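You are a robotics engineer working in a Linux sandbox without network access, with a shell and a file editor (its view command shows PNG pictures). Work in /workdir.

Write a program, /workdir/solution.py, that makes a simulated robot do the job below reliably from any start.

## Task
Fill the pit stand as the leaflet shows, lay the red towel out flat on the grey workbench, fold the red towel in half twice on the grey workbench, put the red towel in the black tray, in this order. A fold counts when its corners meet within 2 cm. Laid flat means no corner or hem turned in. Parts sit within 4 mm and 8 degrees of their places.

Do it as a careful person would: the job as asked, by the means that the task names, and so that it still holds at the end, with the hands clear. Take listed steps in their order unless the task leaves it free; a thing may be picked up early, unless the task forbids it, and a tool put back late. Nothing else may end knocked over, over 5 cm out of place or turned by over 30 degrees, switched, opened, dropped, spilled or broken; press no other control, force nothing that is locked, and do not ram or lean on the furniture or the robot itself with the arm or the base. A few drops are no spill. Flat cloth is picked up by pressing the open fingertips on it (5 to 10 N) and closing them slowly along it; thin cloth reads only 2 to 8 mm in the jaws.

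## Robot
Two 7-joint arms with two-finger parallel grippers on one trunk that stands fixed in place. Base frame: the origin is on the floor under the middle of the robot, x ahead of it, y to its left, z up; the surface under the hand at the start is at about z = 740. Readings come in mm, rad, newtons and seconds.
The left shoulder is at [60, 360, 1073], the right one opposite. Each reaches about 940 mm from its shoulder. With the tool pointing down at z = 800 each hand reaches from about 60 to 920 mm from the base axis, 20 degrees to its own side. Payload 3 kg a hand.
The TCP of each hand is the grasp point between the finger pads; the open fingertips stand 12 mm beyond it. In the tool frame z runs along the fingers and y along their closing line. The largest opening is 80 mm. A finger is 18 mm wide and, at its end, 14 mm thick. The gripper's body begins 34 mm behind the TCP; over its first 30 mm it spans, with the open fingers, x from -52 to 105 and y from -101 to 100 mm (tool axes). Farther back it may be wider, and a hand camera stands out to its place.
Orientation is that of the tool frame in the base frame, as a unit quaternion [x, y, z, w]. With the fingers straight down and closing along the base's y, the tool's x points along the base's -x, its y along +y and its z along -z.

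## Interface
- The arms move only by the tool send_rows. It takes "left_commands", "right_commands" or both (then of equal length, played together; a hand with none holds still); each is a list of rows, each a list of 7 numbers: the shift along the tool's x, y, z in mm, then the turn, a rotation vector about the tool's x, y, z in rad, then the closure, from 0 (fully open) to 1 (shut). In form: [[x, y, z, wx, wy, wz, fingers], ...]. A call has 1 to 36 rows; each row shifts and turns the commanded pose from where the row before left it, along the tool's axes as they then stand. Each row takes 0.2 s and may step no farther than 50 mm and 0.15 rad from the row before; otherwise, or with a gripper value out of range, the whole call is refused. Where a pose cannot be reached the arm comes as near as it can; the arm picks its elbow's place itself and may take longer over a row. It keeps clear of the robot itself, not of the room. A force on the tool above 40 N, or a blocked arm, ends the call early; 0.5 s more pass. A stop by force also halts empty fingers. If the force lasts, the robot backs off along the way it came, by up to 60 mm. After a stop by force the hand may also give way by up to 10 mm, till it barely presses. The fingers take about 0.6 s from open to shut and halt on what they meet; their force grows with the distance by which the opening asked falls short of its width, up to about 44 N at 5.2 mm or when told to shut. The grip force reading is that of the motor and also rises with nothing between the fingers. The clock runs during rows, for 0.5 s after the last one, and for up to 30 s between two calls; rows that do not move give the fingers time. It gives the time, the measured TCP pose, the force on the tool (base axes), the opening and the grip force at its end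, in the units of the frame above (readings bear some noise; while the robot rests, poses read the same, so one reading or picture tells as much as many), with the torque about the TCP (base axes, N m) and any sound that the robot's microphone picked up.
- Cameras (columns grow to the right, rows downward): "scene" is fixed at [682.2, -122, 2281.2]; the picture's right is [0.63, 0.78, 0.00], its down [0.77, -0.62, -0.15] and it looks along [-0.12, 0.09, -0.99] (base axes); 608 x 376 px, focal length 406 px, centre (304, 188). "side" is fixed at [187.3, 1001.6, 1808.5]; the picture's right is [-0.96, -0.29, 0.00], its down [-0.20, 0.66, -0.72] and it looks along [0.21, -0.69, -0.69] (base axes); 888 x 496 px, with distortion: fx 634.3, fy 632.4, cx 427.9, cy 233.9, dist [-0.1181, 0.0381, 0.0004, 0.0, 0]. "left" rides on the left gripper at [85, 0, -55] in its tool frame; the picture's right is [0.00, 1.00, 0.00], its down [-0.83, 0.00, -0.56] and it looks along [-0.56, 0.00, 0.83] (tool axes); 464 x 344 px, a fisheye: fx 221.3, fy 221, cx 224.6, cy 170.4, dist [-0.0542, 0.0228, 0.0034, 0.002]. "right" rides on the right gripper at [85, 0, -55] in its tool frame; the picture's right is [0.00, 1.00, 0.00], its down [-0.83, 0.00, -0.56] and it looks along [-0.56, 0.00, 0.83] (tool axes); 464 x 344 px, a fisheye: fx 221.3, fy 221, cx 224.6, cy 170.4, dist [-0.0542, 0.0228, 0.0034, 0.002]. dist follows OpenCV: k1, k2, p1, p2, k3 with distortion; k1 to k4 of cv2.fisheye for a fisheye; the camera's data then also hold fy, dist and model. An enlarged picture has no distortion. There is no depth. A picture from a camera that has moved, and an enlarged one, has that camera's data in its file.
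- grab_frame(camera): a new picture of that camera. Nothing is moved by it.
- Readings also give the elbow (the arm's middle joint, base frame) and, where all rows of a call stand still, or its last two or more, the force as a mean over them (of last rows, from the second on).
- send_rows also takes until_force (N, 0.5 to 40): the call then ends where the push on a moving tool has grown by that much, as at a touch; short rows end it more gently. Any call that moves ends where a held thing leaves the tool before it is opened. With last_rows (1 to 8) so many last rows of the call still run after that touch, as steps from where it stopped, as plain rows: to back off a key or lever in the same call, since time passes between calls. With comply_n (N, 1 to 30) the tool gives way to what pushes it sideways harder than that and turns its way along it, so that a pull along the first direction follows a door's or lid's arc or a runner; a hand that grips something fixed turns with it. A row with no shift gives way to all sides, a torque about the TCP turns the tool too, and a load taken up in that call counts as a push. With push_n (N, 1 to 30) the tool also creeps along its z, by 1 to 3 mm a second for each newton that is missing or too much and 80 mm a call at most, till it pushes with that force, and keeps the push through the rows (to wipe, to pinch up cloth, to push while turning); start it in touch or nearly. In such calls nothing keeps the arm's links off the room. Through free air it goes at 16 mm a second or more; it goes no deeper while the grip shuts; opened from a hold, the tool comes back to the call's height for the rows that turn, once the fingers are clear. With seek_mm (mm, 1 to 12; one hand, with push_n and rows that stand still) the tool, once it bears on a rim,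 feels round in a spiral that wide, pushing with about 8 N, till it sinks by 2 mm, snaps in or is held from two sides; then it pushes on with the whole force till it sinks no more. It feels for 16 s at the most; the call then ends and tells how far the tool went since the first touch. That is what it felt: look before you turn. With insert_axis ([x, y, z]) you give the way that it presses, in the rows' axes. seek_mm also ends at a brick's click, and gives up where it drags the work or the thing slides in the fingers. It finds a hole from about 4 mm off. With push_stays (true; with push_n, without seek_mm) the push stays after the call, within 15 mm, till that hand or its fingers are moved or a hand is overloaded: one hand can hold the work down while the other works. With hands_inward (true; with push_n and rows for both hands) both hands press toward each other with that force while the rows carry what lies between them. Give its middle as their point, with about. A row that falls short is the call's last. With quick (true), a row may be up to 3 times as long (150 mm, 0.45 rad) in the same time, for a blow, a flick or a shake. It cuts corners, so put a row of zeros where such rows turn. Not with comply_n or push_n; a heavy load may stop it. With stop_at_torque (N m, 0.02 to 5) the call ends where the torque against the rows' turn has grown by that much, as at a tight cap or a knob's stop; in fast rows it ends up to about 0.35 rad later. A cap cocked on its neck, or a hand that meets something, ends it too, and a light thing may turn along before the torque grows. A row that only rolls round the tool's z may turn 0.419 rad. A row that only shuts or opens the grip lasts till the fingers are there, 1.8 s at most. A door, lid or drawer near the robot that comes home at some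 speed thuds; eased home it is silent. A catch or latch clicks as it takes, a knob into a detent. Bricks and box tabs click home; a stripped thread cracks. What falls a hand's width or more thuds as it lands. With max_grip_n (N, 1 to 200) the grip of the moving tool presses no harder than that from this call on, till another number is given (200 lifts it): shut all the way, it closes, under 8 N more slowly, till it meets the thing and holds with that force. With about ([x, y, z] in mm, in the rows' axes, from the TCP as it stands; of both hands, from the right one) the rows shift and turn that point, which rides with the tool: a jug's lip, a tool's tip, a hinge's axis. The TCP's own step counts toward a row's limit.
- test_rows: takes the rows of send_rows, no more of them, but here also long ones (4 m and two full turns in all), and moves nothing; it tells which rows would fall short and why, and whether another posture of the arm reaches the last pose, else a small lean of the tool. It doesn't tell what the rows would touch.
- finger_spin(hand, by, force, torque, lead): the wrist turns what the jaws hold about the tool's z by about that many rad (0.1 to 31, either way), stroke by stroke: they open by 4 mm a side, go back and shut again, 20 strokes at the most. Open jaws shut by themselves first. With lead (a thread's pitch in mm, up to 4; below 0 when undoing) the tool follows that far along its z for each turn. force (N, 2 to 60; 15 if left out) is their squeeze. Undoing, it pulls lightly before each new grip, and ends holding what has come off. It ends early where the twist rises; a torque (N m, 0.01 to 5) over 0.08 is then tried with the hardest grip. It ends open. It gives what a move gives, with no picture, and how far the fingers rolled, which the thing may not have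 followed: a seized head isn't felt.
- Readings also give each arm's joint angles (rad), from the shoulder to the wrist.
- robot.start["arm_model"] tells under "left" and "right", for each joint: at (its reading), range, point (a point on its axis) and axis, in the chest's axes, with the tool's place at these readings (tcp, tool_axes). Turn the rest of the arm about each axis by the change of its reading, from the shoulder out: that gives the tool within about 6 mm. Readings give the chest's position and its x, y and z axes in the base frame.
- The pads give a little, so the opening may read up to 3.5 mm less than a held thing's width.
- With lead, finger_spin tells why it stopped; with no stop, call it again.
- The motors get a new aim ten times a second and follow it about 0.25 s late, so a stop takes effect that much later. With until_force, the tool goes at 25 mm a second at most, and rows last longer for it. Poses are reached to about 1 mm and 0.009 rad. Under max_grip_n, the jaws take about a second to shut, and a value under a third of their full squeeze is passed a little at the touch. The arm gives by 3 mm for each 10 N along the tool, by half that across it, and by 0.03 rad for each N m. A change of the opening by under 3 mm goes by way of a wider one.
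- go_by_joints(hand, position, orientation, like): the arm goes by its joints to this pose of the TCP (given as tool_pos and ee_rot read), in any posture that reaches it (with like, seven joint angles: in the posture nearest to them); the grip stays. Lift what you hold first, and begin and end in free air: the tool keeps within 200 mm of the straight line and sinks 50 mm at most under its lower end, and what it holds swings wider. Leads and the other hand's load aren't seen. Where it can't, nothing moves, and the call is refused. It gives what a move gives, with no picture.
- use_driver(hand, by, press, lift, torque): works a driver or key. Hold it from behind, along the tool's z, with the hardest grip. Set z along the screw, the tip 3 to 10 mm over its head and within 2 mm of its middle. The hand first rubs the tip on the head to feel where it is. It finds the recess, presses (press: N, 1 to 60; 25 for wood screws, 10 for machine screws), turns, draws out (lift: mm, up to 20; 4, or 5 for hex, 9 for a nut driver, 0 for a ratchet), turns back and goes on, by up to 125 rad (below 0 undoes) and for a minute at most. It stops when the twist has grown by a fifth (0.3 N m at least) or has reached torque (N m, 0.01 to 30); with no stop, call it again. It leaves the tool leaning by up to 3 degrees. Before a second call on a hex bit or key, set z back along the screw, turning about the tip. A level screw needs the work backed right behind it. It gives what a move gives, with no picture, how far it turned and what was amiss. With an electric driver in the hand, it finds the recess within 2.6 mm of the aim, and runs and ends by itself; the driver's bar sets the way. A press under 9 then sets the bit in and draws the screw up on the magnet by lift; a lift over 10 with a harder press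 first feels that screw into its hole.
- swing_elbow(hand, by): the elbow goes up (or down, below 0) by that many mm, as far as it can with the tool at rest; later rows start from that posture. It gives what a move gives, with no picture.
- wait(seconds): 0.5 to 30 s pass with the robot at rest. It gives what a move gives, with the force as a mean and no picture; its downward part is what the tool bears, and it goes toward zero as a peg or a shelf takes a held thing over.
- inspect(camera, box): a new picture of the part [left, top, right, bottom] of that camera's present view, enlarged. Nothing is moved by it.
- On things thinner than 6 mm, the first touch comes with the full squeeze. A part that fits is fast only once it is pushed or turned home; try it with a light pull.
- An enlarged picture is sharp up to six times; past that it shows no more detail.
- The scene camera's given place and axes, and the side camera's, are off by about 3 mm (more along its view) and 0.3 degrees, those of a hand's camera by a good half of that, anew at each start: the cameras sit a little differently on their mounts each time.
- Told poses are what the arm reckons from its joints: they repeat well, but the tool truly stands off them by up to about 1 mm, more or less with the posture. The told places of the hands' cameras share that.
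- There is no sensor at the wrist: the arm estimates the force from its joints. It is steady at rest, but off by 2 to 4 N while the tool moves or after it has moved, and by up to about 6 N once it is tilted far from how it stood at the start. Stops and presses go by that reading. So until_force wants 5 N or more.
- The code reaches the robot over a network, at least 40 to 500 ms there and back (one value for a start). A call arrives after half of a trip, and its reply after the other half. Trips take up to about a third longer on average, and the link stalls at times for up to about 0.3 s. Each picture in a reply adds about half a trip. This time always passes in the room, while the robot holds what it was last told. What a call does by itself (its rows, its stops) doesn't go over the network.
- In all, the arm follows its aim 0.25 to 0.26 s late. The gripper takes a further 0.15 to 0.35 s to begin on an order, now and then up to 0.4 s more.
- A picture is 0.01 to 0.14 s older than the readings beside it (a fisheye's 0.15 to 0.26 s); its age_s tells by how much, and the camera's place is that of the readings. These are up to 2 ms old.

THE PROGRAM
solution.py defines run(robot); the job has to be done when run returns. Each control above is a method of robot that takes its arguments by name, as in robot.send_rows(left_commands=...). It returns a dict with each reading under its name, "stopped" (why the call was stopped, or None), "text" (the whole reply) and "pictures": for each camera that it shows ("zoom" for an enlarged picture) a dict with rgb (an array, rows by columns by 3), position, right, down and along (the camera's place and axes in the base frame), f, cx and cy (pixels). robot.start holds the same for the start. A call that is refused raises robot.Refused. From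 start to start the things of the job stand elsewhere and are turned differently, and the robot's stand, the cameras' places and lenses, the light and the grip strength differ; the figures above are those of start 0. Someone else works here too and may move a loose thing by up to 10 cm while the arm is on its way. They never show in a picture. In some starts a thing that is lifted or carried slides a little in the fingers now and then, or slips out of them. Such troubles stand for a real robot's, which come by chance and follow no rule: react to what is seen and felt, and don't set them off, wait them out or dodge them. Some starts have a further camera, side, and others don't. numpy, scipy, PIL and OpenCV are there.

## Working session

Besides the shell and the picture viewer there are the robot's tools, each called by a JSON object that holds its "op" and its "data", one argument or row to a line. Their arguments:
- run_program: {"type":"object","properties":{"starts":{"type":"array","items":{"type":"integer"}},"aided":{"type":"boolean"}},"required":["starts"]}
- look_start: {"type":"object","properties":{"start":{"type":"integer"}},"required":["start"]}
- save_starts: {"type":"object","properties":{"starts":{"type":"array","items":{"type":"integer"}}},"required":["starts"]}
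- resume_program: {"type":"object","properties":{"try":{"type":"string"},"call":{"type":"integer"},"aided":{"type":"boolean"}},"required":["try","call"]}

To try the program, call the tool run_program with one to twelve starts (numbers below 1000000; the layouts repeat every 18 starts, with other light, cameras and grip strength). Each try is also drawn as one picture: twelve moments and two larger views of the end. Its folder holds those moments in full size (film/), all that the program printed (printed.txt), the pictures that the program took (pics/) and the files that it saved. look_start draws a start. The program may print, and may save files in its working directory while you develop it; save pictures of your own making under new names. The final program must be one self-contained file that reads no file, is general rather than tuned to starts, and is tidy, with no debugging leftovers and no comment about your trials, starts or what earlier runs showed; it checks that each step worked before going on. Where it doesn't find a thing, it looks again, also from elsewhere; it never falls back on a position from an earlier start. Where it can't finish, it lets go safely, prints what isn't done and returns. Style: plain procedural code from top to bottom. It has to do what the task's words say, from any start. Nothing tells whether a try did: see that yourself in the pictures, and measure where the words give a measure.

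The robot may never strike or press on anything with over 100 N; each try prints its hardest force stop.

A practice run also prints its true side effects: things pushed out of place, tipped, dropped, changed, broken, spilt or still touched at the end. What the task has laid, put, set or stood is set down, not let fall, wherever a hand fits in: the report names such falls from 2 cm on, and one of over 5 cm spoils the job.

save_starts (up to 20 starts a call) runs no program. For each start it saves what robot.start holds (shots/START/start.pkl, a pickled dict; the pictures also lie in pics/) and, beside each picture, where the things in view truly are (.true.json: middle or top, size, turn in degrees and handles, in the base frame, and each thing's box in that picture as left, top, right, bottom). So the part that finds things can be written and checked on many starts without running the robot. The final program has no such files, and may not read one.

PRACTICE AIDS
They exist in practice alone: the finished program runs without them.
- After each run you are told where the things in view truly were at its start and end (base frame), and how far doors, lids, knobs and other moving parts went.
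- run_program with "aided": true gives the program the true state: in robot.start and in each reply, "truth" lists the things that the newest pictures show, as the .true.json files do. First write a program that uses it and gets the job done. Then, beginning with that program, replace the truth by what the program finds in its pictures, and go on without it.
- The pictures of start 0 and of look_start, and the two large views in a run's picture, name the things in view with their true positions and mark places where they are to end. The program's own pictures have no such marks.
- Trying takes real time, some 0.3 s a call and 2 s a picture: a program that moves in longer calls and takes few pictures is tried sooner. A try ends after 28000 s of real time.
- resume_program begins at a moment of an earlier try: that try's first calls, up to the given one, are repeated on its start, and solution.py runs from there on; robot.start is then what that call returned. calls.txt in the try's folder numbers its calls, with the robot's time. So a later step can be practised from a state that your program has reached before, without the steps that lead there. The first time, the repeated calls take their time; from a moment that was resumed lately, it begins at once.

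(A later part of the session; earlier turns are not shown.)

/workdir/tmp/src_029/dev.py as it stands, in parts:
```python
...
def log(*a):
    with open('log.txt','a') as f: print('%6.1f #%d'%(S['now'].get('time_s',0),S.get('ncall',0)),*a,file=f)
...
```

```bash
cd /workdir && cat src/d_scene.py src/h_run.py src/dev.py src/x4.py
```

```text
# ---------------------------------------------------------------- what is where

# The parts in the order of the leaflet's steps, each with its hole as the leaflet shows it from above.
LEAFLET = [('red', 'tube', -77.7, 26.6), ('yellow', 'tube', -35.8, 26.6), ('green', 'tube', 6.1, 26.6),
           ('black', 'battery', 46, 26.6), ('black', 'battery', 83.9, 26.6),
           ('purple', 'driver', -85.8, -27.1), ('orange', 'driver', -42.9, -27.1), ('teal', 'driver', 0, -27.1),
           ('pink', 'driver', 42.9, -27.1), ('silver', 'driver', 85.8, -27.1)]
HOLE_DEPTH = 17.0
BENCH_SIZE = np.array([820.0, 1230.0])
TRAY_SIZE = np.array([220.0, 210.0])
WHOLE_BENCH = (220, -720), (1120, 740)
LARGE_THINGS = {'stand': 'blue', 'board': 'wood', 'tray': 'black', 'leaflet': 'blue'}
# The boxes that the arms keep clear of. Those of the bench are the walls beside and behind it.
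BULK = {'tube': [(np.eye(4), (25, 25, 53), 12.5), (np.eye(4), (15, 15, 67), 7.5), (np.eye(4), (5, 5, 78), 2.5)],
        'battery': [(np.eye(4), (18, 33, 58))], 'driver': [(np.eye(4), (19, 19, 92), 9.5)],
        'stand': [(np.eye(4), (210, 104, STAND_HEIGHT))], 'board': [(shift(0, 0, -40), (240, 180, 1))],
        'tray': [(np.eye(4), (220, 210, 1)), (shift(108, 0, 0), (4, 210, 30)), (shift(-108, 0, 0), (4, 210, 30)),
                 (shift(0, 103, 0), (220, 4, 30)), (shift(0, -103, 0), (220, 4, 30))],
        'leaflet': [(turn([1, 0, 0], LEAFLET_SLOPE - 90) @ shift(0, 45, 0), (445, 110, 320)),
                    (shift(0, 110, 0), (440, 200, 20))],
        'bench': [(shift(0, -720, -700), (3000, 220, 3000)), (shift(515, 0, -700), (220, 3000, 3000))]}
ON_BACK, ON_SIDE = turn([1, 0, 0], 90), turn([0, 1, 0], 90)
RESTS = {'tube': [(np.eye(4), [0]), (raised(ON_BACK, 12.5), range(0, 360, 10))],
         'battery': [(np.eye(4), range(0, 180, 10)), (raised(ON_BACK, 16.5), range(0, 360, 10)),
                     (raised(ON_SIDE, 9), range(0, 360, 10))],
         'driver': [(raised(ON_BACK, 8.25), range(0, 360, 6))],
         'stand': [(np.eye(4), range(0, 360, 4))], 'board': [(np.eye(4), range(0, 180, 4))],
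         'tray': [(np.eye(4), range(0, 180, 4))], 'leaflet': [(np.eye(4), range(-150, -28, 4))],
         'bench': [(np.eye(4), np.arange(-6, 6, 0.25))]}
SURE_SCORE = {'tube': 0.57, 'battery': 0.62, 'driver': 0.64}
ON_THE_LEVEL = np.array([10, 10, 0, 0, 0, .3])


def list_parts():
    S['poses'], S['held'], S['seen by'] = {}, {}, {}
    S['parts'] = [{'name': f'{colour} {kind} for hole {number}', 'colour': colour, 'kind': kind, 'seated': False,
                   'let go': False, 'not at': [], 'hole': shift(x, y, STAND_HEIGHT)}
                  for number, (colour, kind, x, y) in enumerate(LEAFLET, 1)]


def seat_of(part, stand=None):
    """The pose of the part when it sits in its hole."""
    return raised((S['poses']['stand'] if stand is None else stand) @ part['hole'], -HOLE_DEPTH)


def stand_shape():
    return SHAPES['stand'] + [('mark', carry(p['hole'], RIMS[p['kind']])) for p in S['parts'] if not p['seated']]


def centre_of(part):
    return carry(S['poses'][part['name']], middle_of(SHAPES[part['kind']]))


def solid_of(kind, pose):
    return carry(pose, np.vstack([corners for _, corners in SHAPES[kind]]))


def apart(kind, a, b):
    """How far any point of the thing moves from one pose to the other."""
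    return length(solid_of(kind, a) - solid_of(kind, b)).max()


def note(name, kind, pose):
    """Keeps where a thing is, also as an obstacle."""
    S['poses'][name] = pose
    S['obstacles'][name] = [block(pose @ foot, *form) for foot, *form in BULK[kind]]
    for part in S['parts']:
        if kind == 'stand' and part['seated']:
            note(part['name'], part['kind'], seat_of(part))


def note_heap(name, view, pixels, height):
    """Keeps a heap of cloth as an obstacle, made of the largest circles that fit into its patch of a chart."""
    mask = np.zeros(view['rgb'].shape[:2], np.uint8)
    mask[tuple(pixels.T[::-1])] = 1
    depth = ndimage.distance_transform_edt(ndimage.binary_fill_holes(ndimage.binary_closing(mask, iterations=8)))
    S['obstacles'][name] = []
    while depth.max() > 8 and len(S['obstacles'][name]) < 12:
        _, radius, _, pixel = cv2.minMaxLoc(depth)
        size = 2 * radius, 2 * radius, min(height, radius + 12)
        S['obstacles'][name].append(block(shift(on_level(view, pixel, BENCH_Z)), size, radius))
        cv2.circle(depth, pixel, int(radius * 0.9), 0, -1)


def forget(name):
    S['poses'].pop(name, None)
    S['obstacles'].pop(name, None)


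def level_distance(name, places):
    """How far the places are from the ground that a thing stands on."""
    heights = {pose[2, 3] for pose, _, _ in S['obstacles'][name]}
    return np.min([distance_to(name, places * (1, 1, 0) + z * UP) for z in heights], 0)


def bench_margin(places):
    """How far inside the bench's edge the places are."""
    return (BENCH_SIZE / 2 - np.abs(carry(inverse(S['poses']['bench']), places)[..., :2])).min(-1)


def free_room(places, ignore=()):
    """How far the places on the bench are from its edge and from all that is on it."""
    return np.min([bench_margin(places)] + [level_distance(n, places) for n in S['obstacles'] if n not in ignore], 0)


def floor_at(place):
    """The height of what a loose part rests on at this place."""
    for name, height in (('stand', STAND_HEIGHT), ('board', BOARD_HEIGHT), ('tray', 4.0)):
        if name in S['obstacles'] and level_distance(name, place) < 5:
            return BENCH_Z + height
    return BENCH_Z


def middle_place(view):
    return on_level(view, np.array(view['rgb'].shape[1::-1]) / 2, BENCH_Z + 20)


def blank(view, points):
    """Rules out what lies within the points' outline in a view with feature maps."""
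    if carry(inverse(view['pose']), points)[:, 2].min() > 20:
        hull = cv2.convexHull(np.round(project(view, points)).astype(np.int32))
        cv2.fillConvexPoly(view['maps'], hull, (0, 0, 0, 0))


def likely_places(view, blur, height, count, background=1.0):
    """The places where a patch, some four times the blur across, stands out most by the colour sought."""
    own = view['maps'][..., 0].copy()
    relief = cv2.GaussianBlur(own, (0, 0), blur) - background * cv2.GaussianBlur(own, (0, 0), 2.5 * blur)
    peaks = np.argwhere((relief == ndimage.maximum_filter(relief, 6 * blur)) & (relief > 0.04))
    peaks = peaks[np.argsort(-relief[tuple(peaks.T)])[:count]]
    return list(on_level(view, peaks[:, ::-1], BENCH_Z + height))


def find_bench(view):
    maps = features(view, 'pale', middle_place(view), 3.0)
    score, pose = search(maps, SHAPES['bench'], RESTS['bench'], middle_place(view), 160)
    return pose if score > 0.15 else None


def find_large(view, kind):
    """The pose of the stand, the board, the tray or the leaflet in the view, or None."""
    shape = stand_shape() if kind == 'stand' else SHAPES[kind]
    maps = features(view, LARGE_THINGS[kind], middle_place(view), 3.0)
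    if kind == 'leaflet' and 'stand' in S['poses']:
        blank(maps, solid_of('stand', S['poses']['stand']))
    found = [search(maps, shape, RESTS[kind], place, 200 if kind == 'leaflet' else 90)
             for place in likely_places(maps, 12, middle_of(shape)[2], 2, 0.5)]
    score, pose = max(found, key=lambda entry: entry[0], default=(0, None))
    return refine(view, shape, pose, ON_THE_LEVEL, 4.0)[0] if score > 0.48 else None


def find_part(view, part, near=None, reach=25.0, lenience=0.0):
    """The pose of a loose part near a place, or anywhere on a chart; None if it is not seen."""
    shape, maps = SHAPES[part['kind']], features(view, part['colour'], middle_place(view), 1.1)
    before_leaflet = -6 if part['kind'] == 'driver' else 45
    blank(maps, solid_of('leaflet', S['poses']['leaflet'] @ shift(on_leaflet((0, before_leaflet))[0])))
    for twin in S['parts']:
        if twin is not part and twin['colour'] == part['colour'] and twin['name'] in S['poses']:
            blank(maps, solid_of(twin['kind'], S['poses'][twin['name']]))
    places = [(near, reach)]
    if near is None:
        pixels = np.dstack(np.meshgrid(*map(np.arange, maps['maps'].shape[1::-1])))
        maps['maps'] *= (bench_margin(on_level(maps, pixels, BENCH_Z + 30)) > -25)[..., None]
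        for pose in part['not at']:
            blank(maps, solid_of(part['kind'], pose))
        places = [(place, reach) for place in likely_places(maps, 7, 25, 8)]
        if part['colour'] == 'silver':
            places = [(middle_place(view), 600), (place_of(S['poses'].get('board', S['poses']['bench'])), 130)]
    found = [search(maps, shape, RESTS[part['kind']], *place, floor_at) for place in places]
    score, pose = max(found, key=lambda entry: entry[0], default=(0, None))
    S['score'] = score
    if score < SURE_SCORE[part['kind']] - lenience:
        return None
    return refine(view, shape, pose, ON_THE_LEVEL)[0]


def charts(zoom=3.0, area=WHOLE_BENCH):
    """Charts of the bench, one after the other: from the fixed cameras, then from the hands held over it."""
    for camera in S['fixed']:
        yield chart(camera, *area, zoom)
    for hand, aside in (('left', -180), ('left', 40), ('right', 150)):
        try:
            park(OTHER[hand])
            rise(hand)
            lookout = pointing_down(shoulder(hand) + (440, aside, 70), 0, -30)
            go_to_one_of(hand, [{'poses': [lookout @ turn(UP, spin)], 'cost': abs(spin) / 30} for spin in (-60, -30, 30, 60)])
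        except Trouble:
            continue
        yield chart(hand, *area, 2.0)


def survey():
    """Finds all that is not known: the large things and the loose parts."""
    for hand in HANDS:
        calibrate(hand)
        park(hand, off_the_bench=True)
        calibrate(hand)
    for view in charts():
        for kind in ['bench', *LARGE_THINGS]:
            if kind not in S['poses']:
                pose = find_bench(view) if kind == 'bench' else find_large(view, kind)
                if pose is not None:
                    note(kind, kind, pose)
                    S['seen by'][kind] = view['camera']
        heaps = patches(coloured(balanced(view), 'orange') > 0.3)
        if 'shirt' not in S['obstacles'] and heaps and len(heaps[0]) > 6000:
            note_heap('shirt', view, heaps[0], 70)
            S['seen by']['shirt'] = view['camera']
        heaps = patches(coloured(balanced(view), 'red') > 0.3)
        if 'towel' not in S['obstacles'] and heaps and len(heaps[0]) > 6000:
            note_heap('towel', view, heaps[0], 60)
            S['seen by']['towel'] = view['camera']
        if 'bench' not in S['poses'] or 'leaflet' not in S['poses']:
            continue
        for part in S['parts']:
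            pose = None if part['name'] in S['poses'] else find_part(view, part)
            if pose is not None:
                note(part['name'], part['kind'], pose)
                S['seen by'][part['name']] = view['camera']
        if all(name in S['poses'] for name in [*LARGE_THINGS, *(p['name'] for p in S['parts'])]):
            return


def require(*names):
    """Looks for the things unless their places are known."""
    if not all(name in S['poses'] for name in names):
        survey()
    for name in names:
        if name not in S['poses']:
            raise Trouble(f'the {name} is not seen')
    return True


def calibrate(hand):
    """Finds how far the hand's camera sits off its told place, by where it sees the open fingers' pads."""
    if S['drift'][hand].any() or width_of(hand) < FULL_OPENING - 1:
        return
    tool = pose_of(hand)
    view = look(hand, carry(tool, box_corners((0, 0, 4), (24, 118, 30))))
    starts = [shift(deeper * unit(place_of(tool - view['pose']))) @ tool for deeper in range(-12, 13, 3)]
    fits = [refine(view, SHAPES['pads'], start, np.array([8, 8, 8, 0, 0, 0]), 1.5)
            for start in best_matches(view, SHAPES['pads'], 'black', starts, 0.6)]
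    pose, share = max(fits, key=lambda fit: fit[1])
    log('calibrate', hand, share, place_of(pose - tool) @ view['pose'][:3, :3])
    if share > 0.6:
        S['drift'][hand] = place_of(tool - pose) @ view['pose'][:3, :3]


def correct_drift(camera, drift):
    """Shifts a fixed camera, and all that it has found, by what it was seen to be off."""
    if camera in HANDS or length(drift) > 25:
        return
    S['drift'][camera] = S['drift'][camera] + drift @ S['cameras'][camera]['pose'][:3, :3]
    for name in S['obstacles']:
        if S['seen by'].get(name) == camera:
            S['obstacles'][name] = [(shift(drift) @ pose, *form) for pose, *form in S['obstacles'][name]]
            if name in S['poses']:
                S['poses'][name] = shift(drift) @ S['poses'][name]


# ---------------------------------------------------------------- the job

def what_is_left():
    """The steps that are not done, in their order."""
    parts = [f'seat the {part["name"]}' for part in S['parts'] if not part['seated']]
    steps = ['lay the towel flat', 'fold it once', 'fold it again', 'put it in the tray, with the tray at its place']
    return parts + steps[0 if S.get('folds') is None else S['folds'] + 1:]


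def run(robot):
    prepare(robot)
    read_cameras()
    list_parts()
    let_go_safely = free_hands
    try:
        fill_stand()
        persist(require, free_hands, 'tray')
        begin_with_towel()
        let_go_safely = set_towel_down
        persist(tend_towel, set_towel_down)
        print('The stand is filled, and the towel lies folded in the tray.')
    except Trouble as trouble:
        print(f'Stopped, because {trouble}. Not done: {"; ".join(what_is_left())}.')
    with contextlib.suppress(Trouble):
        let_go_safely()
import pickle, time
np.set_printoptions(precision=1, suppress=True, linewidth=200)
def log(*a):
    with open('log.txt','a') as f: print('%6.1f #%d'%(S['now'].get('time_s',0),S.get('ncall',0)),*a,file=f)
_call=call
def call(control,**a):
    S['ncall']=S.get('ncall',0)+1
    r=_call(control,**a)
    if control!='inspect':
        with open('joints.txt','a') as f: print(S['ncall'],r['time_s'],control[:4],*[x for h in HANDS for x in (np.round(r[h+'_joint angles'],2).tolist(),np.round(r[h+'_tool_pos']).astype(int).tolist(),r[h+'_width'],int(length(r[h+'_ft_force'])))],file=f)
    if r.get('time_s',0)>PAR.get('cap',1e9): raise TimeoutError
    for l in r['text'].split('\n'):
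        if not l.startswith(('left_','right_','time_s','chest','left joints','right joints','stops so','hardest press')) and len(l)>6 and 'of its own' not in l: log('  >>',control,l[:260])
    if r.get('truth'): S['lasttruth']=r['truth']
    for t in r.get('truth') or []:
        S.setdefault('truth',{})[t['name']]=t
    return r
def keep(v):
    S['nview']=n=S.get('nview',0)+1; v['n']=n
    pickle.dump(dict(v,truth=S.get('lasttruth'),now={k:x for k,x in S['now'].items() if k not in('pictures','text','arm_model','truth')}),open('v%03d.pkl'%n,'wb')); log('view',n,v['camera'])
    return v
_look=look; _chart=chart
def look(*a,**k): return keep(_look(*a,**k))
def chart(*a,**k): return keep(_chart(*a,**k))
import traceback
def _wrap(name,after):
    f=globals()[name]
    def g(*a,**k):
        r=f(*a,**k); after(r,*a,**k); return r
    globals()[name]=g
_wrap('find_part',lambda r,v,p,*a,**k: log('find',p['name'],v['camera'],'%.2f'%S['score'],None if r is None else (carry(r,middle_of(SHAPES[p['kind']])),r[:3,2])))
_pick=pick
def pick(*a): log('plan',S['plan']); return _pick(*a)
_wrap('look_at_held',lambda r,h: log('held',h,S['score'],'w %.1f'%width_of(h),place_of(S['held'][h][1]),S['held'][h][1][:3,2]*57.3,err(S['held'][h][0],r,pose_of(h))))
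def err(part,pose,tool):
    c=carry(pose,middle_of(SHAPES[part['kind']])); ts=[t for t in S.get('lasttruth') or [] if part['kind'] in t['name']]
    if not ts: return ''
    t=min(ts,key=lambda t:length(t['centre']-c)); tilt=np.degrees(np.arccos(np.clip(pose[2,2],-1,1)))
    return 'err %.1f %.1f %.1f / %.0f'%(*((c-t['centre'])@tool[:3,:3]),min(tilt-t['tilt'],tilt-180+t['tilt'],key=abs))
PAR={}
def tw(tag):
    t=[t for t in S.get('lasttruth') or [] if t['name']=='red towel']
    if t:
        c=np.array(t[0]['own_corners']); d=length(c[:,None,:2]-c[None,:,:2])
        log('TOWEL',tag,t[0]['lies_open'],'top',t[0]['top_z'],c.astype(int).tolist(),np.sort(d[np.triu_indices(4,1)]).round())
def peek(tag,hand=None):
    hand=hand or max(HANDS,key=lambda h:pose_of(h)[0,3]-pose_of(h)[2,3]); keep(enlarge(hand,(90,50),(360,290))); tw(tag)
def dump():
    pickle.dump({k:v for k,v in S.items() if k not in('robot','now','cameras')},open('S%d.pkl'%S['ncall'],'wb'))
_tend=tend_towel
def tend_towel(): log('STEP'); dump(); return _tend()
_run=run
def run(robot):
    pickle.dump(robot.start,open('start.pkl','wb')); PAR['cap']=2000
    try: _run(robot); log('DONE')
    except Exception as e: log(traceback.format_exc()); print(repr(e))
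```

```bash
cd /workdir && cat src/b_cam.py; sed -n 1,90p src/c_fit.py
```

```text
# ---------------------------------------------------------------- cameras

def camera_pose(picture):
    return frame(picture['position'], picture['down'], picture['along'])


def read_cameras():
    pictures = S['robot'].start['pictures']
    S['cameras'] = {name: dict(p, pose=camera_pose(p)) for name, p in pictures.items()}
    S['fixed'] = [name for name in ('scene', 'side') if name in pictures]
    S['mount'] = {h: inverse(pose_of(h)) @ S['cameras'][h]['pose'] for h in HANDS}
    S['drift'] = {name: np.zeros(3) for name in pictures}


def project(view, points):
    local = (np.asarray(points, float) - view['pose'][:3, 3]) @ view['pose'][:3, :3]
    if view.get('model') == 'fisheye':
        off_axis = length(local[..., :2]) + 1e-9
        angle = np.arctan2(off_axis, local[..., 2])
        scale = angle * np.polyval([*view['dist'][::-1], 1], angle ** 2) / off_axis
    else:
        scale = 1 / np.maximum(local[..., 2], 1.0)
        if view.get('model') == 'radial':
            scale = scale * np.polyval([*view['dist'][1::-1], 1], (length(local[..., :2]) * scale) ** 2)
    return local[..., :2] * scale[..., None] * (view['f'], view.get('fy', view['f'])) + (view['cx'], view['cy']) - 0.5


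def rays(view, pixels):
    flat = (np.asarray(pixels, float) + 0.5 - (view['cx'], view['cy'])) / view['f']
    return unit(flat @ view['pose'][:3, :2].T + view['pose'][:3, 2])


def on_level(view, pixels, z):
    """Where the pixels of an enlarged picture lie on the level plane at height z."""
    ray, eye = rays(view, pixels), place_of(view['pose'])
    return eye + ray * (z - eye[2]) / np.minimum(ray[..., 2:], -1e-3)


def present_view(camera):
    told = pose_of(camera) @ S['mount'][camera] if camera in HANDS else S['cameras'][camera]['pose']
    return dict(S['cameras'][camera], pose=told @ shift(S['drift'][camera]))


def box_about(camera, points):
    """The box of the camera's present view that holds the points."""
    whole = present_view(camera)
    pixels, size = project(whole, points), np.array(whole['rgb'].shape[1::-1])
    low = np.clip(pixels.min(0), 0, size - 24)
    return low, np.clip(pixels.max(0), low + 24, size)


def enlarge(camera, low, high):
    view = call('inspect', camera=camera, box=[int(v) for v in (*low, *high)])['pictures']['zoom']
    return dict(view, camera=camera, pose=camera_pose(view) @ shift(S['drift'][camera]))


def look(camera, points):
    """An enlarged picture that shows the points."""
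    return enlarge(camera, *box_about(camera, points))


def chart(camera, low, high, zoom=3.0):
    """Enlarged pictures, joined into a view straight down, 1 mm a pixel on the bench."""
    eye = place_of(present_view(camera)['pose'])
    view = {'camera': camera, 'pose': frame(eye, [-1, 0, 0], -UP), 'f': eye[2] - BENCH_Z,
            'cx': high[1] - eye[1], 'cy': high[0] - eye[0]}
    pixels = np.dstack(np.meshgrid(np.arange(high[1] - low[1]), np.arange(high[0] - low[0])))
    bench = on_level(view, pixels, BENCH_Z)
    view['rgb'] = np.zeros(bench.shape, np.uint8)
    first, last = box_about(camera, bench[::20, ::20].reshape(-1, 3))
    tile = np.array(S['cameras'][camera]['rgb'].shape[1::-1]) / zoom
    counts = np.ceil((last - first) / tile / 0.93).astype(int)
    for corner in itertools.product(*map(np.linspace, first, np.maximum(last - tile, 0), counts)):
        part = enlarge(camera, corner, np.minimum(corner + tile, tile * zoom))
        source = project(part, bench)
        shown = in_picture(part, source) & (carry(inverse(part['pose']), bench)[..., 2] > 50)
        view['rgb'][shown] = sample(part['rgb'], source)[shown]
    return view


def in_picture(view, pixels, border=2):
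    return ((pixels >= border) & (pixels <= np.array(view['rgb'].shape[1::-1]) - 1 - border)).all(-1)


def sample(image, pixels):
    """The image's values at pixels of any shape, between the pixel centres too."""
    grid = np.asarray(pixels, np.float32).reshape(len(pixels), -1, 2)
    values = cv2.remap(image, grid, None, cv2.INTER_LINEAR, borderMode=cv2.BORDER_REPLICATE)
    return values.reshape(np.shape(pixels)[:-1] + image.shape[2:])


# ---------------------------------------------------------------- colours

# Hue, its tolerance, least and most saturation, least and most brightness against the bench's.
COLOURS = {
    'red': (2, 11, .45, 2, .2, 9), 'orange': (24, 9, .6, 2, .3, 9), 'wood': (33, 7, .28, .62, .5, 9),
    'yellow': (47, 8, .55, 2, .3, 9), 'green': (139, 20, .33, 2, .2, 9), 'teal': (180, 16, .5, 2, .2, 9),
    'blue': (222, 18, .5, 2, .05, 9), 'purple': (282, 24, .35, 2, .2, 9), 'pink': (334, 15, .33, 2, .4, 9),
    'black': (0, 999, -1, .4, -1, .7), 'silver': (0, 999, -1, .25, .85, 9), 'pale': (0, 999, -1, .28, .6, 9),
    'towel': (0, 15, .28, 2, 0, 9)}


def greyish(rgb):
    pixels = rgb[::4, ::4].reshape(-1, 3).astype(float)
    return pixels[(pixels.min(1) > 0.75 * pixels.max(1)) & (pixels.min(1) > 50)]


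def balanced(view):
    """The picture with the bench's grey as 1."""
    grey = greyish(view['rgb'])
    if len(grey) < view['rgb'].size / 200:
        grey = greyish(S['cameras'][view['camera']]['rgb'])
    return (view['rgb'] / np.median(grey, 0)).astype(np.float32)


def coloured(image, colour):
    """How surely, from 0 to 1, each pixel of a balanced picture has the colour."""
    hue, saturation, value = cv2.split(cv2.cvtColor(image, cv2.COLOR_RGB2HSV))
    middle, tolerance, dullest, fullest, darkest, brightest = COLOURS[colour]
    margins = [(tolerance - np.abs(wrap(hue - middle))) / 5, (saturation - dullest) / .15,
               (fullest - saturation) / .15, (value - darkest) / .2, (brightest - value) / .45]
    return (np.clip(np.min(margins, 0) + 0.5, 0, 1) * (value > 0)).astype(np.float32)


def patches(mask):
    """The pixels of each connected patch of the mask, the largest first."""
    labels, _ = ndimage.label(ndimage.binary_opening(mask))
    found = [np.argwhere(labels[box] == k + 1)[:, ::-1] + (box[1].start, box[0].start)
             for k, box in enumerate(ndimage.find_objects(labels))]
    return sorted(found, key=len, reverse=True)


def slopes(image, blur):
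    """The relative change of each colour from pixel to pixel: to the right, and downward."""
    smooth = cv2.GaussianBlur(image, (0, 0), blur)
    light = cv2.GaussianBlur(image.mean(2), (0, 0), 8)[..., None] + 0.4
    return [cv2.Sobel(smooth, -1, *order, scale=1 / 8) / light for order in ((1, 0), (0, 1))]


# ---------------------------------------------------------------- shapes

def ring(radius, z, sides=24):
    angles = np.arange(sides) * 2 * np.pi / sides
    return np.column_stack([radius * np.cos(angles), radius * np.sin(angles), np.full(sides, z)])


def turned(*profile, sides=24):
    return np.vstack([ring(radius, z, sides) for radius, z in profile])


def slab(width, depth, corner, *heights):
    points = carry(turn(UP, 11.25), turned(*[(corner, z) for z in heights], sides=16))
    return points + np.sign(points) * (width / 2 - corner, depth / 2 - corner, 0)


def on_leaflet(*corners):
    return carry(turn([1, 0, 0], LEAFLET_SLOPE), [(x, y, 0) for x, y in corners])


# A shape is a list of convex pieces, stacked along z from the middle of the thing's foot. A piece has
# the thing's 'own' colour, is 'pale', or is a flat 'mark' of which only the rim shows.
STAND_HEIGHT = 22.0
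BOARD_HEIGHT = 6.0
LEAFLET_SLOPE = 60.0
SHAPES = {
    'tube': [('pale', turned((11.7, 0), (12.6, 1), (12.6, 22.3))), ('own', turned((12.7, 22.3), (12.7, 44.2))),
             ('pale', turned((12.6, 44.2), (12.6, 47.7), (7.5, 55.3))), ('own', turned((7.5, 55.3), (7.5, 65.5))),
             ('own', turned((3, 65.5), (1.6, 78.4)))],
    'battery': [('own', np.vstack([slab(16.1, 31.3, 1.8, 0), slab(17.8, 33, 2.6, 0.8, 21)])),
                ('pale', slab(18.3, 33.5, 2.6, 21, 37)),
                ('own', np.vstack([slab(17.8, 33, 2.6, 37, 57.2), slab(16.1, 31.3, 1.8, 58.1)]))],
    'driver': [('pale', turned((3.8, 0), (4.5, 0.7), (4.5, 10.5), (3.6, 12.5))), ('pale', turned((3.6, 12.5), (3.6, 34.3))),
               ('own', turned((7, 34.3), (9.6, 37.2), (9.6, 89.2), (8, 91.5), sides=6))],
    'pads': [('own', box_corners((0, side * 44.5, 2.4), (18, 9.1, 14.7))) for side in (-1, 1)],
    'stand': [('own', slab(209.4, 103.2, 4, 3, STAND_HEIGHT))],
    'board': [('own', slab(240, 180, 7, 0, BOARD_HEIGHT))],
    'bench': [('mark', slab(820, 1230, 1, 0))],
    'tray': [('own', slab(220, 210, 18, 0, 30))],
    'leaflet': [('mark', on_leaflet((-210, 0), (210, 0), (210, 305), (-210, 305))),
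                ('own', on_leaflet((72, 34), (194, 34), (194, 95), (72, 95))),
                ('own', on_leaflet((-62, 49), (48, 33), (57, 62), (-55, 72))),
```

```bash
cd /workdir && cat tmp/lg tmp/sum.py; python3 tmp/sum.py 031 | cut -c1-260 | head -70
```

```text
#!/bin/bash
# lg run from to [exclude]
awk -v a=$2 -v b=$3 '$1+0>a && $1+0<b' /workdir/runs/$1/log.txt | sed 's/np.float64//g; s/ for hole//; s/; the commanded.*//; s/array//g; s/the force on the tool changed by as much as was asked/touch/' | grep -v -E "${4:-PART|plan}" | cut -c1-190 | awk '/ view /{v=$4; next} {print v, $0}' | sed -E 's/ +/ /g'
import sys,re,glob,numpy as np
np.set_printoptions(precision=1,suppress=True,linewidth=200)
for run in sorted(glob.glob('/workdir/runs/'+sys.argv[1]+'*')):
    o=[];last='';E={};sits=[]
    for l in open(run+'/log.txt'):
        w=l.split()
        if len(w)<3 or not w[1].startswith('#'): continue
        if w[2]=='PART' and w[-1]!=last: last=w[-1]; o.append('|'+last+'@'+w[0].split('.')[0])
        if w[2]=='inserted': o.append('%.0f'%float(w[3]))
        if 'since the first touch' in l: o.append('sk'+l.split('touch: ')[1].strip().replace(' ',''))
        if w[2] in('TROUBLE','NOT') or 'heard' in l: o.append('<%s %s>'%(w[0].split('.')[0],re.sub(r'the \w+ \w+ for hole \d+','it',' '.join(w[3:]))))
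        if w[2]=='sits': sits.append(float(w[3]))
        if w[2]=='line_up' and 'err' in l: E.setdefault('lu',[]).append([float(x) for x in l.split('err')[-1].replace('/','').split()])
    print(run.split('/')[-1],' '.join(o),'sits',sits and min(sits),{k:np.abs(v).max(0) for k,v in E.items()})
031_start73 |1@53 -1 |2@90 -0 |3@124 -1 |4@156 14 sk[-0.3,0.2,-14.8] |5@187 14 sk[-1.6,1.3,0.3] |6@221 -0 |7@283 -1 |8@335 <373 go_by_joints was refused: it found no way there; nothing moved> <438 go_by_joints was refused: it found no way there; nothing moved>
031_start74 |1@48 15 sk[-0.6,-2.7,0.3] |2@91 -1 |3@123 -1 |4@158 14 sk[-5.1,1.0,-0.1] |5@205 13 sk[-1.5,1.2,0.3] |6@239 <278 go_by_joints was refused: it found no way there; nothing moved> -1 |7@349 1 |8@404 0 |9@460 0 |10@515 -0 sits 0.45 {'lu': array([2.2, 1
031_start75 |1@53 -1 |2@88 -1 |3@126 -1 |4@165 13 sk[-0.8,-1.0,0.1] |5@204 -1 |6@238 <272 the hands met> 17 sk[-1.6,1.1,-16.9] |7@364 <413 go_by_joints was refused: it found no way there; nothing moved> -0 |8@496 16 sk[-0.4,-2.6,0.0] -1 |9@586 0 |10@647 0 <102
031_start77 |1@47 -1 |2@79 <96 stopped in row 6 (left hand): the held thing left the tool; the commanded pose is now the measured one> <98 send_rows heard: thud> <135 it is not seen> <170 it is not seen> <208 it is not seen> <243 it is not seen> <278 it is not
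031_start78 |1@47 -1 |2@83 -1 |3@120 -1 |4@155 -0 |5@188 <205 go_by_joints heard: thud> <205 it is not in the right hand> <206 send_rows heard: thud> <283 it is no longer where it was> <331 it is no longer where it was> <369 it is no longer where it was> <431 
031_start80 |1@51 -1 |2@84 -1 |3@117 -0 |4@150 14 sk[-0.7,0.4,-15.0] |5@184 -2 |6@225 -0 |7@316 -0 |8@403 -0 |9@462 1 |10@521 <548 go_by_joints heard: thud> <548 stopped (left hand): the held thing left the tool; the commanded pose is now the measured one> <74
031_start81 |1@51 -1 |2@89 <112 go_by_joints heard: thud> <113 stopped (left hand): the held thing left the tool; the commanded pose is now the measured one> -1 |3@204 14 sk[-0.5,-0.2,-14.9] |4@249 <292 stopped in row 6 (left hand): the held thing left the too
031_start82 |1@60 -0 |2@100 -1 |3@147 -1 |4@185 -0 |5@238 <245 it is no longer where it was> -1 |6@319 1 |7@397 -1 |8@478 -0 |9@547 <569 it is not in the left hand> 0 |10@660 -0 <1166 the fingers do not catch the towel> <1361 the fingers do not catch the towel
031_start84 |1@49 -2 |2@84 -1 |3@118 -2 |4@153 13 sk[0.8,-1.1,0.1] |5@188 14 sk[-0.9,-0.5,-15.0] |6@248 -0 |7@300 -1 |8@362 -0 |9@414 -0 |10@472 0 |6@525 sits 0.23 {'lu': array([1.4, 2. , 0.8, 1. ])}
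031_start87 |1@60 -1 |2@106 -0 |3@143 <156 the hand met something on its way down to it> <168 the hand met something on its way down to it> <220 the hand met something on its way down to it> <233 the hand met something on its way down to it> <250 the hand met 
031_start88 |1@57 -1 |2@95 15 sk[0.9,2.2,0.2] |3@139 -2 |4@178 14 sk[0.3,0.2,-14.7] |5@242 <254 go_by_joints was refused: it found no way there; nothing moved> <290 it is not in the right hand> 13 sk[0.1,-0.1,-14.6] |6@373 -0 |7@442 -1 |8@504 -1 |9@575 -0 |10@
031_start89 |1@50 -1 |2@82 -1 |3@118 -2 |4@159 14 sk[-0.7,-1.3,-15.2] |5@190 -2 |6@221 0 |7@273 -0 |8@334 0 |9@393 -0 |10@450 0 |6@510 <774 the fingers do not catch the towel> <836 the fingers do not catch the towel> <895 the fingers do not catch the towel> <9
```

```bash
cd /workdir && python3 tmp/sum.py 031 | grep -E "start(73|75|81|88|89)" | sed 's/; the commanded pose is now the measured one//g; s/go_by_joints was refused: it found no way there; nothing moved/NOWAY/g' | cut -c1-900; tmp/lg 031_start77 78 135; cat runs/031_start77/printed.txt; ls runs/031_start77 | grep -v pkl
```

```text
031_start73 |1@53 -1 |2@90 -0 |3@124 -1 |4@156 14 sk[-0.3,0.2,-14.8] |5@187 14 sk[-1.6,1.3,0.3] |6@221 -0 |7@283 -1 |8@335 <373 NOWAY> <438 NOWAY> 0 |9@521 1 |10@583 <625 NOWAY> <689 NOWAY> <759 NOWAY> -0 sits 0.37 {'lu': array([0.8, 1.3, 1.1, 1. ])}
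031_start75 |1@53 -1 |2@88 -1 |3@126 -1 |4@165 13 sk[-0.8,-1.0,0.1] |5@204 -1 |6@238 <272 the hands met> 17 sk[-1.6,1.1,-16.9] |7@364 <413 NOWAY> -0 |8@496 16 sk[-0.4,-2.6,0.0] -1 |9@586 0 |10@647 0 <1025 stopped in row 8 (right hand): the arm was blocked (forearm on something outside)> <1116 the towel is no longer where it was> sits 0.46 {'lu': array([1.8, 1.4, 1.6, 1. ])}
031_start81 |1@51 -1 |2@89 <112 go_by_joints heard: thud> <113 stopped (left hand): the held thing left the tool> -1 |3@204 14 sk[-0.5,-0.2,-14.9] |4@249 <292 stopped in row 6 (left hand): the held thing left the tool> 13 sk[-0.8,-0.4,0.3] |5@367 -1 |6@406 -0 |7@463 -0 |8@525 0 |9@592 <610 it is not in the left hand> 1 |10@689 -0 <1033 the hand met something at the rim of the tray> sits 0.38 {'lu': array([2.4, 2.5, 1.3, 1. ])}
031_start88 |1@57 -1 |2@95 15 sk[0.9,2.2,0.2] |3@139 -2 |4@178 14 sk[0.3,0.2,-14.7] |5@242 <254 NOWAY> <290 it is not in the right hand> 13 sk[0.1,-0.1,-14.6] |6@373 -0 |7@442 -1 |8@504 -1 |9@575 -0 |10@644 -1 sits 0.4 {'lu': array([3.3, 1.8, 1.4, 2. ])}
031_start89 |1@50 -1 |2@82 -1 |3@118 -2 |4@159 14 sk[-0.7,-1.3,-15.2] |5@190 -2 |6@221 0 |7@273 -0 |8@334 0 |9@393 -0 |10@450 0 |6@510 <774 the fingers do not catch the towel> <836 the fingers do not catch the towel> <895 the fingers do not catch the towel> <955 stopped in row 12 (right hand): the held thing left the tool> sits 0.28 {'lu': array([2.4, 1.8, 1.2, 1. ])}
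10 79.0 #36 sits 1.00 red tube 1
11 87.3 #39 find teal driver 8 left 0.89 (([496.8, 197.2, 754.3]), ([-1. , -0.1, 0. ]))
11 87.3 #39 find yellow tube 2 left 0.92 (([481.4, 156.9, 779.2]), ([0., 0., 1.]))
11 96.2 #43 >> send_rows stopped in row 6 (left hand): the held thing left the tool
11 96.2 #43 TROUBLE stopped in row 6 (left hand): the held thing left the tool
11 98.4 #45 >> send_rows heard: thud
12 106.5 #61 find yellow tube 2 scene 0.00 None
13 106.5 #70 find yellow tube 2 side 0.00 None
14 122.3 #78 find yellow tube 2 left 0.00 None
15 125.9 #83 find yellow tube 2 left 0.00 None
Stopped, because the yellow tube for hole 2 is not seen. Not done: seat the yellow tube for hole 2; lay the towel flat; fold it once; fold it again; put it in the tray, with the tray at its place.
calls.txt
film
film.png
joints.txt
log.txt
pics
printed.txt
solution.py
```

```bash
cd /workdir && tmp/lg 031_start78 187 290; echo; tmp/lg 031_start80 520 560; echo;  tmp/lg 031_start81 88 120; tmp/lg 031_start81 249 300;
```

```text
30 187.5 #109 sits 0.70 black battery 4
31 195.3 #113 find black battery 5 right 0.85 (([393.2, 214.8, 769. ]), ([0., 0., 1.]))
32 203.4 #118 held right [0.96, 0.96, 0.96, 0.96, 0.96] w 32.6 [ 0. 0.8 46.3] [ 0.1 0.2 -57.3] err -0.9 1.0 0.6 / -1
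32 205.3 #119 >> go_by_joints heard: thud
32 205.3 #119 TROUBLE the black battery 5 is not in the right hand
32 206.5 #120 >> send_rows heard: thud
33 210.6 #138 find black battery 5 scene 0.68 (([ 245.7, -144.1, 769. ]), ([0., 0., 1.]))
34 228.7 #143 find black battery 5 left 0.55 (([ 279.6, -172.4, 769. ]), ([0., 0., 1.]))
35 238.4 #148 find black battery 5 left 0.56 (([ 292.7, -169.8, 773. ]), ([0., 0., 1.]))
36 247.5 #153 find black battery 5 left 0.60 (([ 288.9, -175.1, 773. ]), ([0., 0., 1.]))
37 262.3 #160 find black battery 5 left 0.43 None
38 262.3 #164 find black battery 5 left 0.69 (([ 248.7, -226. , 769. ]), ([0., 0., 1.]))
39 283.1 #172 find black battery 5 left 0.45 None
40 283.1 #176 find black battery 5 left 0.54 None
40 283.1 #176 TROUBLE the black battery 5 is no longer where it was

73 521.0 #267 sits 0.56 pink driver 9
74 534.8 #272 find silver driver 10 left 0.64 (([597.9, 289. , 754.3]), ([-1., -0., 0.]))
75 542.7 #277 held left [0.83, 0.83, 0.84, 0.69, 0.52] w 17.4 [46.4 -1.1 3.7] [-57.3 -0. 0.7] err -2.5 -0.8 -0.5 / 1
75 548.2 #278 >> go_by_joints heard: thud
75 548.2 #278 >> go_by_joints stopped (left hand): the held thing left the tool
75 548.2 #278 TROUBLE stopped (left hand): the held thing left the tool

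10 88.1 #38 sits 1.03 red tube 1
11 99.4 #43 find yellow tube 2 left 0.87 (([664. , 214.5, 779.2]), ([0., 0., 1.]))
12 108.5 #48 held left [0.82, 0.82, 0.82, 0.82, 0.82] w 24.0 [-0.5 -0.8 46.7] [ -0.1 -0.3 -57.3] err -0.3 -1.1 1.0 / 0
12 112.1 #49 >> go_by_joints heard: thud
12 113.0 #50 >> go_by_joints stopped (left hand): the held thing left the tool
12 113.0 #50 TROUBLE stopped (left hand): the held thing left the tool
32 256.3 #131 find black battery 4 left 0.95 (([680.4, 390.1, 769. ]), ([0., 0., 1.]))
33 264.8 #136 held left [0.96, 0.95, 0.95, 0.96, 0.95] w 17.7 [-1. 0.1 45.1] [ 0. -0. -57.3] err -0.4 -0.5 1.1 / 0
33 274.9 #140 >> send_rows stopped in row 8 (left hand): touch
34 283.6 #145 find black battery 4 left 0.96 (([515.2, 2. , 769. ]), ([0., 0., 1.]))
34 292.8 #149 >> send_rows stopped in row 6 (left hand): the held thing left the tool
34 292.8 #149 TROUBLE stopped in row 6 (left hand): the held thing left the tool
```

```bash
cd /workdir && cat > tmp/dr.py <<'E'
import glob,re,os,ast,sys
for run in sorted(glob.glob('/workdir/runs/'+(sys.argv[1] if len(sys.argv)>1 else '0')+'*')):
    if not os.path.exists(run+'/log.txt'): continue
    L=open(run+'/log.txt').read().split('\n')
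    J={}
    if os.path.exists(run+'/joints.txt'):
        for l in open(run+'/joints.txt'):
            b=re.findall(r'\[[^\]]*\]',l)
            if len(b)==4: J[int(l.split()[0])]=(b[1],b[3])
    part=None;n=0;lastt=-99;ev=[]
    for i,l in enumerate(L):
        w=l.split()
        if len(w)<3 or not w[1].startswith('#'): continue
        if w[2]=='PART': part=' '.join(w[3:]);n=w[-1]
        if w[2]=='STEP': part=None
        if part and ('left the tool' in l or 'thud' in l or 'is not in the' in l) and float(w[0])>lastt+15:
            lastt=float(w[0]);c=int(w[1][1:])
            hand=next((h for l2 in L[i:i+4] for h in('left hand','right hand') if h in l2),'left')[0]
            k=0 if hand=='l' else 1
            prev=max([x for x in J if x<c],default=None)
            found=next((l2 for l2 in L[i:] if 'find '+part in l2),'')
            ev.append('   %s #%d %s %s %s | %s -> %s | %s'%(w[0],c,part.replace(' for hole',''),hand,' '.join(w[3:7]),J.get(prev,('',''))[k],J.get(c,('',''))[k],re.sub(r'array|[()]| +',' ',found.split(part)[-1])[:80]))
    if n: print(run.split('/')[-1],'upto',n,end='\n' if ev else '; ')
    for e in ev: print(re.sub(' +',' ',e))
E
python3 tmp/dr.py
```

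```text
016_start36 upto 4; 017_start36 upto 8
 208.8 #123 purple driver 6 l the purple driver for | -> | scene 0.83 [603.2, 217.8, 754.3] , [-1. , -0.1, 0. ] 
 750.7 #494 teal driver 8 l send_rows heard: thud | -> | right 0.93 [536.2, 1.7, 748.3] , [-0.7, -0.8, 0. ] 
017_start48 upto 10
 267.9 #146 black battery 4 l the black battery for | -> | scene 0.87 [701.3, 186.5, 762.5] , [0., 1., 0.] 
017_start51 upto 8
 739.6 #449 orange driver 7 r the orange driver for | -> | scene 0.58 None
 935.2 #586 teal driver 8 r go_by_joints heard: thud, thud | -> | scene 0.00 None
 987.7 #639 teal driver 8 r go_by_joints heard: thud | -> | scene 0.00 None
 1074.5 #711 teal driver 8 l send_rows heard: thud | -> | 
 1195.1 #781 teal driver 8 l send_rows stopped in row | -> | 
018_start36 upto 10; 018_start45 upto 5
 134.0 #69 red tube 1 l send_rows heard: thud | -> | left 0.96 [516.1, 2. , 779.2] , [0., 0., 1.] 
018_start48 upto 10
 95.9 #46 yellow tube 2 l send_rows stopped in row | -> | scene 0.72 [766.7, 204.8, 779.2] , [0., 0., 1.] 
 216.8 #126 black battery 5 r the black battery for | -> | scene 0.81 [741.3, 88.1, 756.5] , [-0.4, -0.9, 0. ] 
 245.0 #149 black battery 5 r the black battery for | -> | scene 0.89 [741. , 35.4, 756.5] , [0.1, 1. , 0. ] 
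018_start51 upto 8; 021_start20 upto 5; 021_start21 upto 5; 021_start22 upto 5; 021_start23 upto 3; 021_start27 upto 2; 021_start32 upto 5; 025_start38 upto 4; 025_start39 upto 5; 025_start40 upto 4; 025_start41 upto 3; 025_start50 upto 4; 025_start63 upto 2
 101.5 #47 yellow tube 2 l send_rows stopped in row | -> | scene 0.84 [671.7, 222.5, 779.2] , [0., 0., 1.] 
029_start50 upto 4; 029_start54 upto 5; 029_start55 upto 5; 029_start60 upto 5; 029_start61 upto 3; 029_start62 upto 4; 029_start63 upto 2; 029_start64 upto 5; 029_start67 upto 5; 029_start69 upto 5; 029_start71 upto 4; 031_start73 upto 10; 031_start74 upto 10; 031_start75 upto 10; 031_start77 upto 2
 96.2 #43 yellow tube 2 l send_rows stopped in row | [482, 157, 786] -> [481, 157, 907] | scene 0.00 None
 372.0 #354 green tube 3 l send_rows stopped in row | [673, 223, 786] -> [674, 224, 898] | scene 0.81 [665.4, 229.1, 779.2] , [0., 0., 1.] 
031_start78 upto 5
 205.3 #119 black battery 5 r go_by_joints heard: thud | [392, 215, 910] -> [372, 309, 916] | scene 0.68 [ 245.7, -144.1, 769. ] , [0., 0., 1.] 
 731.4 #478 black battery 5 l the black battery for | [244, -87, 757] -> [244, -86, 756] | scene 0.69 [ 245.7, -148.3, 769. ] , [0., 0., 1.] 
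 806.1 #524 orange driver 7 l send_rows heard: thud | [495, 384, 759] -> [494, 384, 885] | scene 0.97 [523.8, 364.4, 754.3] , [-0.9, 0.3, 0. ] 
 1139.7 #738 black battery 5 l the black battery for | [282, -173, 789] -> [282, -173, 789] | scene 0.65 [245.8, -88.4, 769. ] , [0., 0., 1.] 
031_start80 upto 10
 548.2 #278 silver driver 10 l go_by_joints heard: thud | [597, 288, 885] -> [489, 47, 898] | scene 0.67 [379.5, 253.2, 748.3] , [-0.4, -0.9, 0. ] 
 743.4 #366 silver driver 10 r go_by_joints heard: thud, thud | [380, 255, 878] -> [484, 33, 906] | scene 0.71 [501.1, 23.2, 748.3] , [0.5, 0.9, 0. ] 
 783.1 #389 silver driver 10 r go_by_joints heard: thud | [503, 22, 878] -> [493, 58, 905] | scene 0.65 [365.5, 456.7, 748.3] , [ 0., -1., 0.] 
031_start81 upto 10
 112.1 #49 yellow tube 2 l go_by_joints heard: thud | [664, 214, 912] -> [540, 180, 1097] | scene 0.90 [539. , 118.1, 752.5] , [-0.2, -1. , 0. ] 
 292.8 #149 black battery 4 l send_rows stopped in row | [515, 3, 785] -> [515, 2, 891] | scene 0.92 [517.7, 2.7, 769. ] , [0., 0., 1.] 
 610.7 #324 pink driver 9 l the pink driver for | [495, 336, 759] -> [495, 336, 759] | scene 0.86 [517.8, 282.9, 754.3] , [-1. , 0.1, 0. ] 
031_start82 upto 10
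 569.2 #255 pink driver 9 l the pink driver for | [497, 381, 758] -> [497, 381, 758] | scene 0.87 [519.7, 332.7, 754.3] , [-1. , 0.1, 0. ] 
031_start84 upto 6; 031_start87 upto 3; 031_start88 upto 10
 290.5 #130 black battery 5 r the black battery for | [500, -1, 753] -> [499, 0, 753] | scene 0.90 [476.8, 72.8, 749. ] , [-1., -0., 0.] 
031_start89 upto 6; 
```

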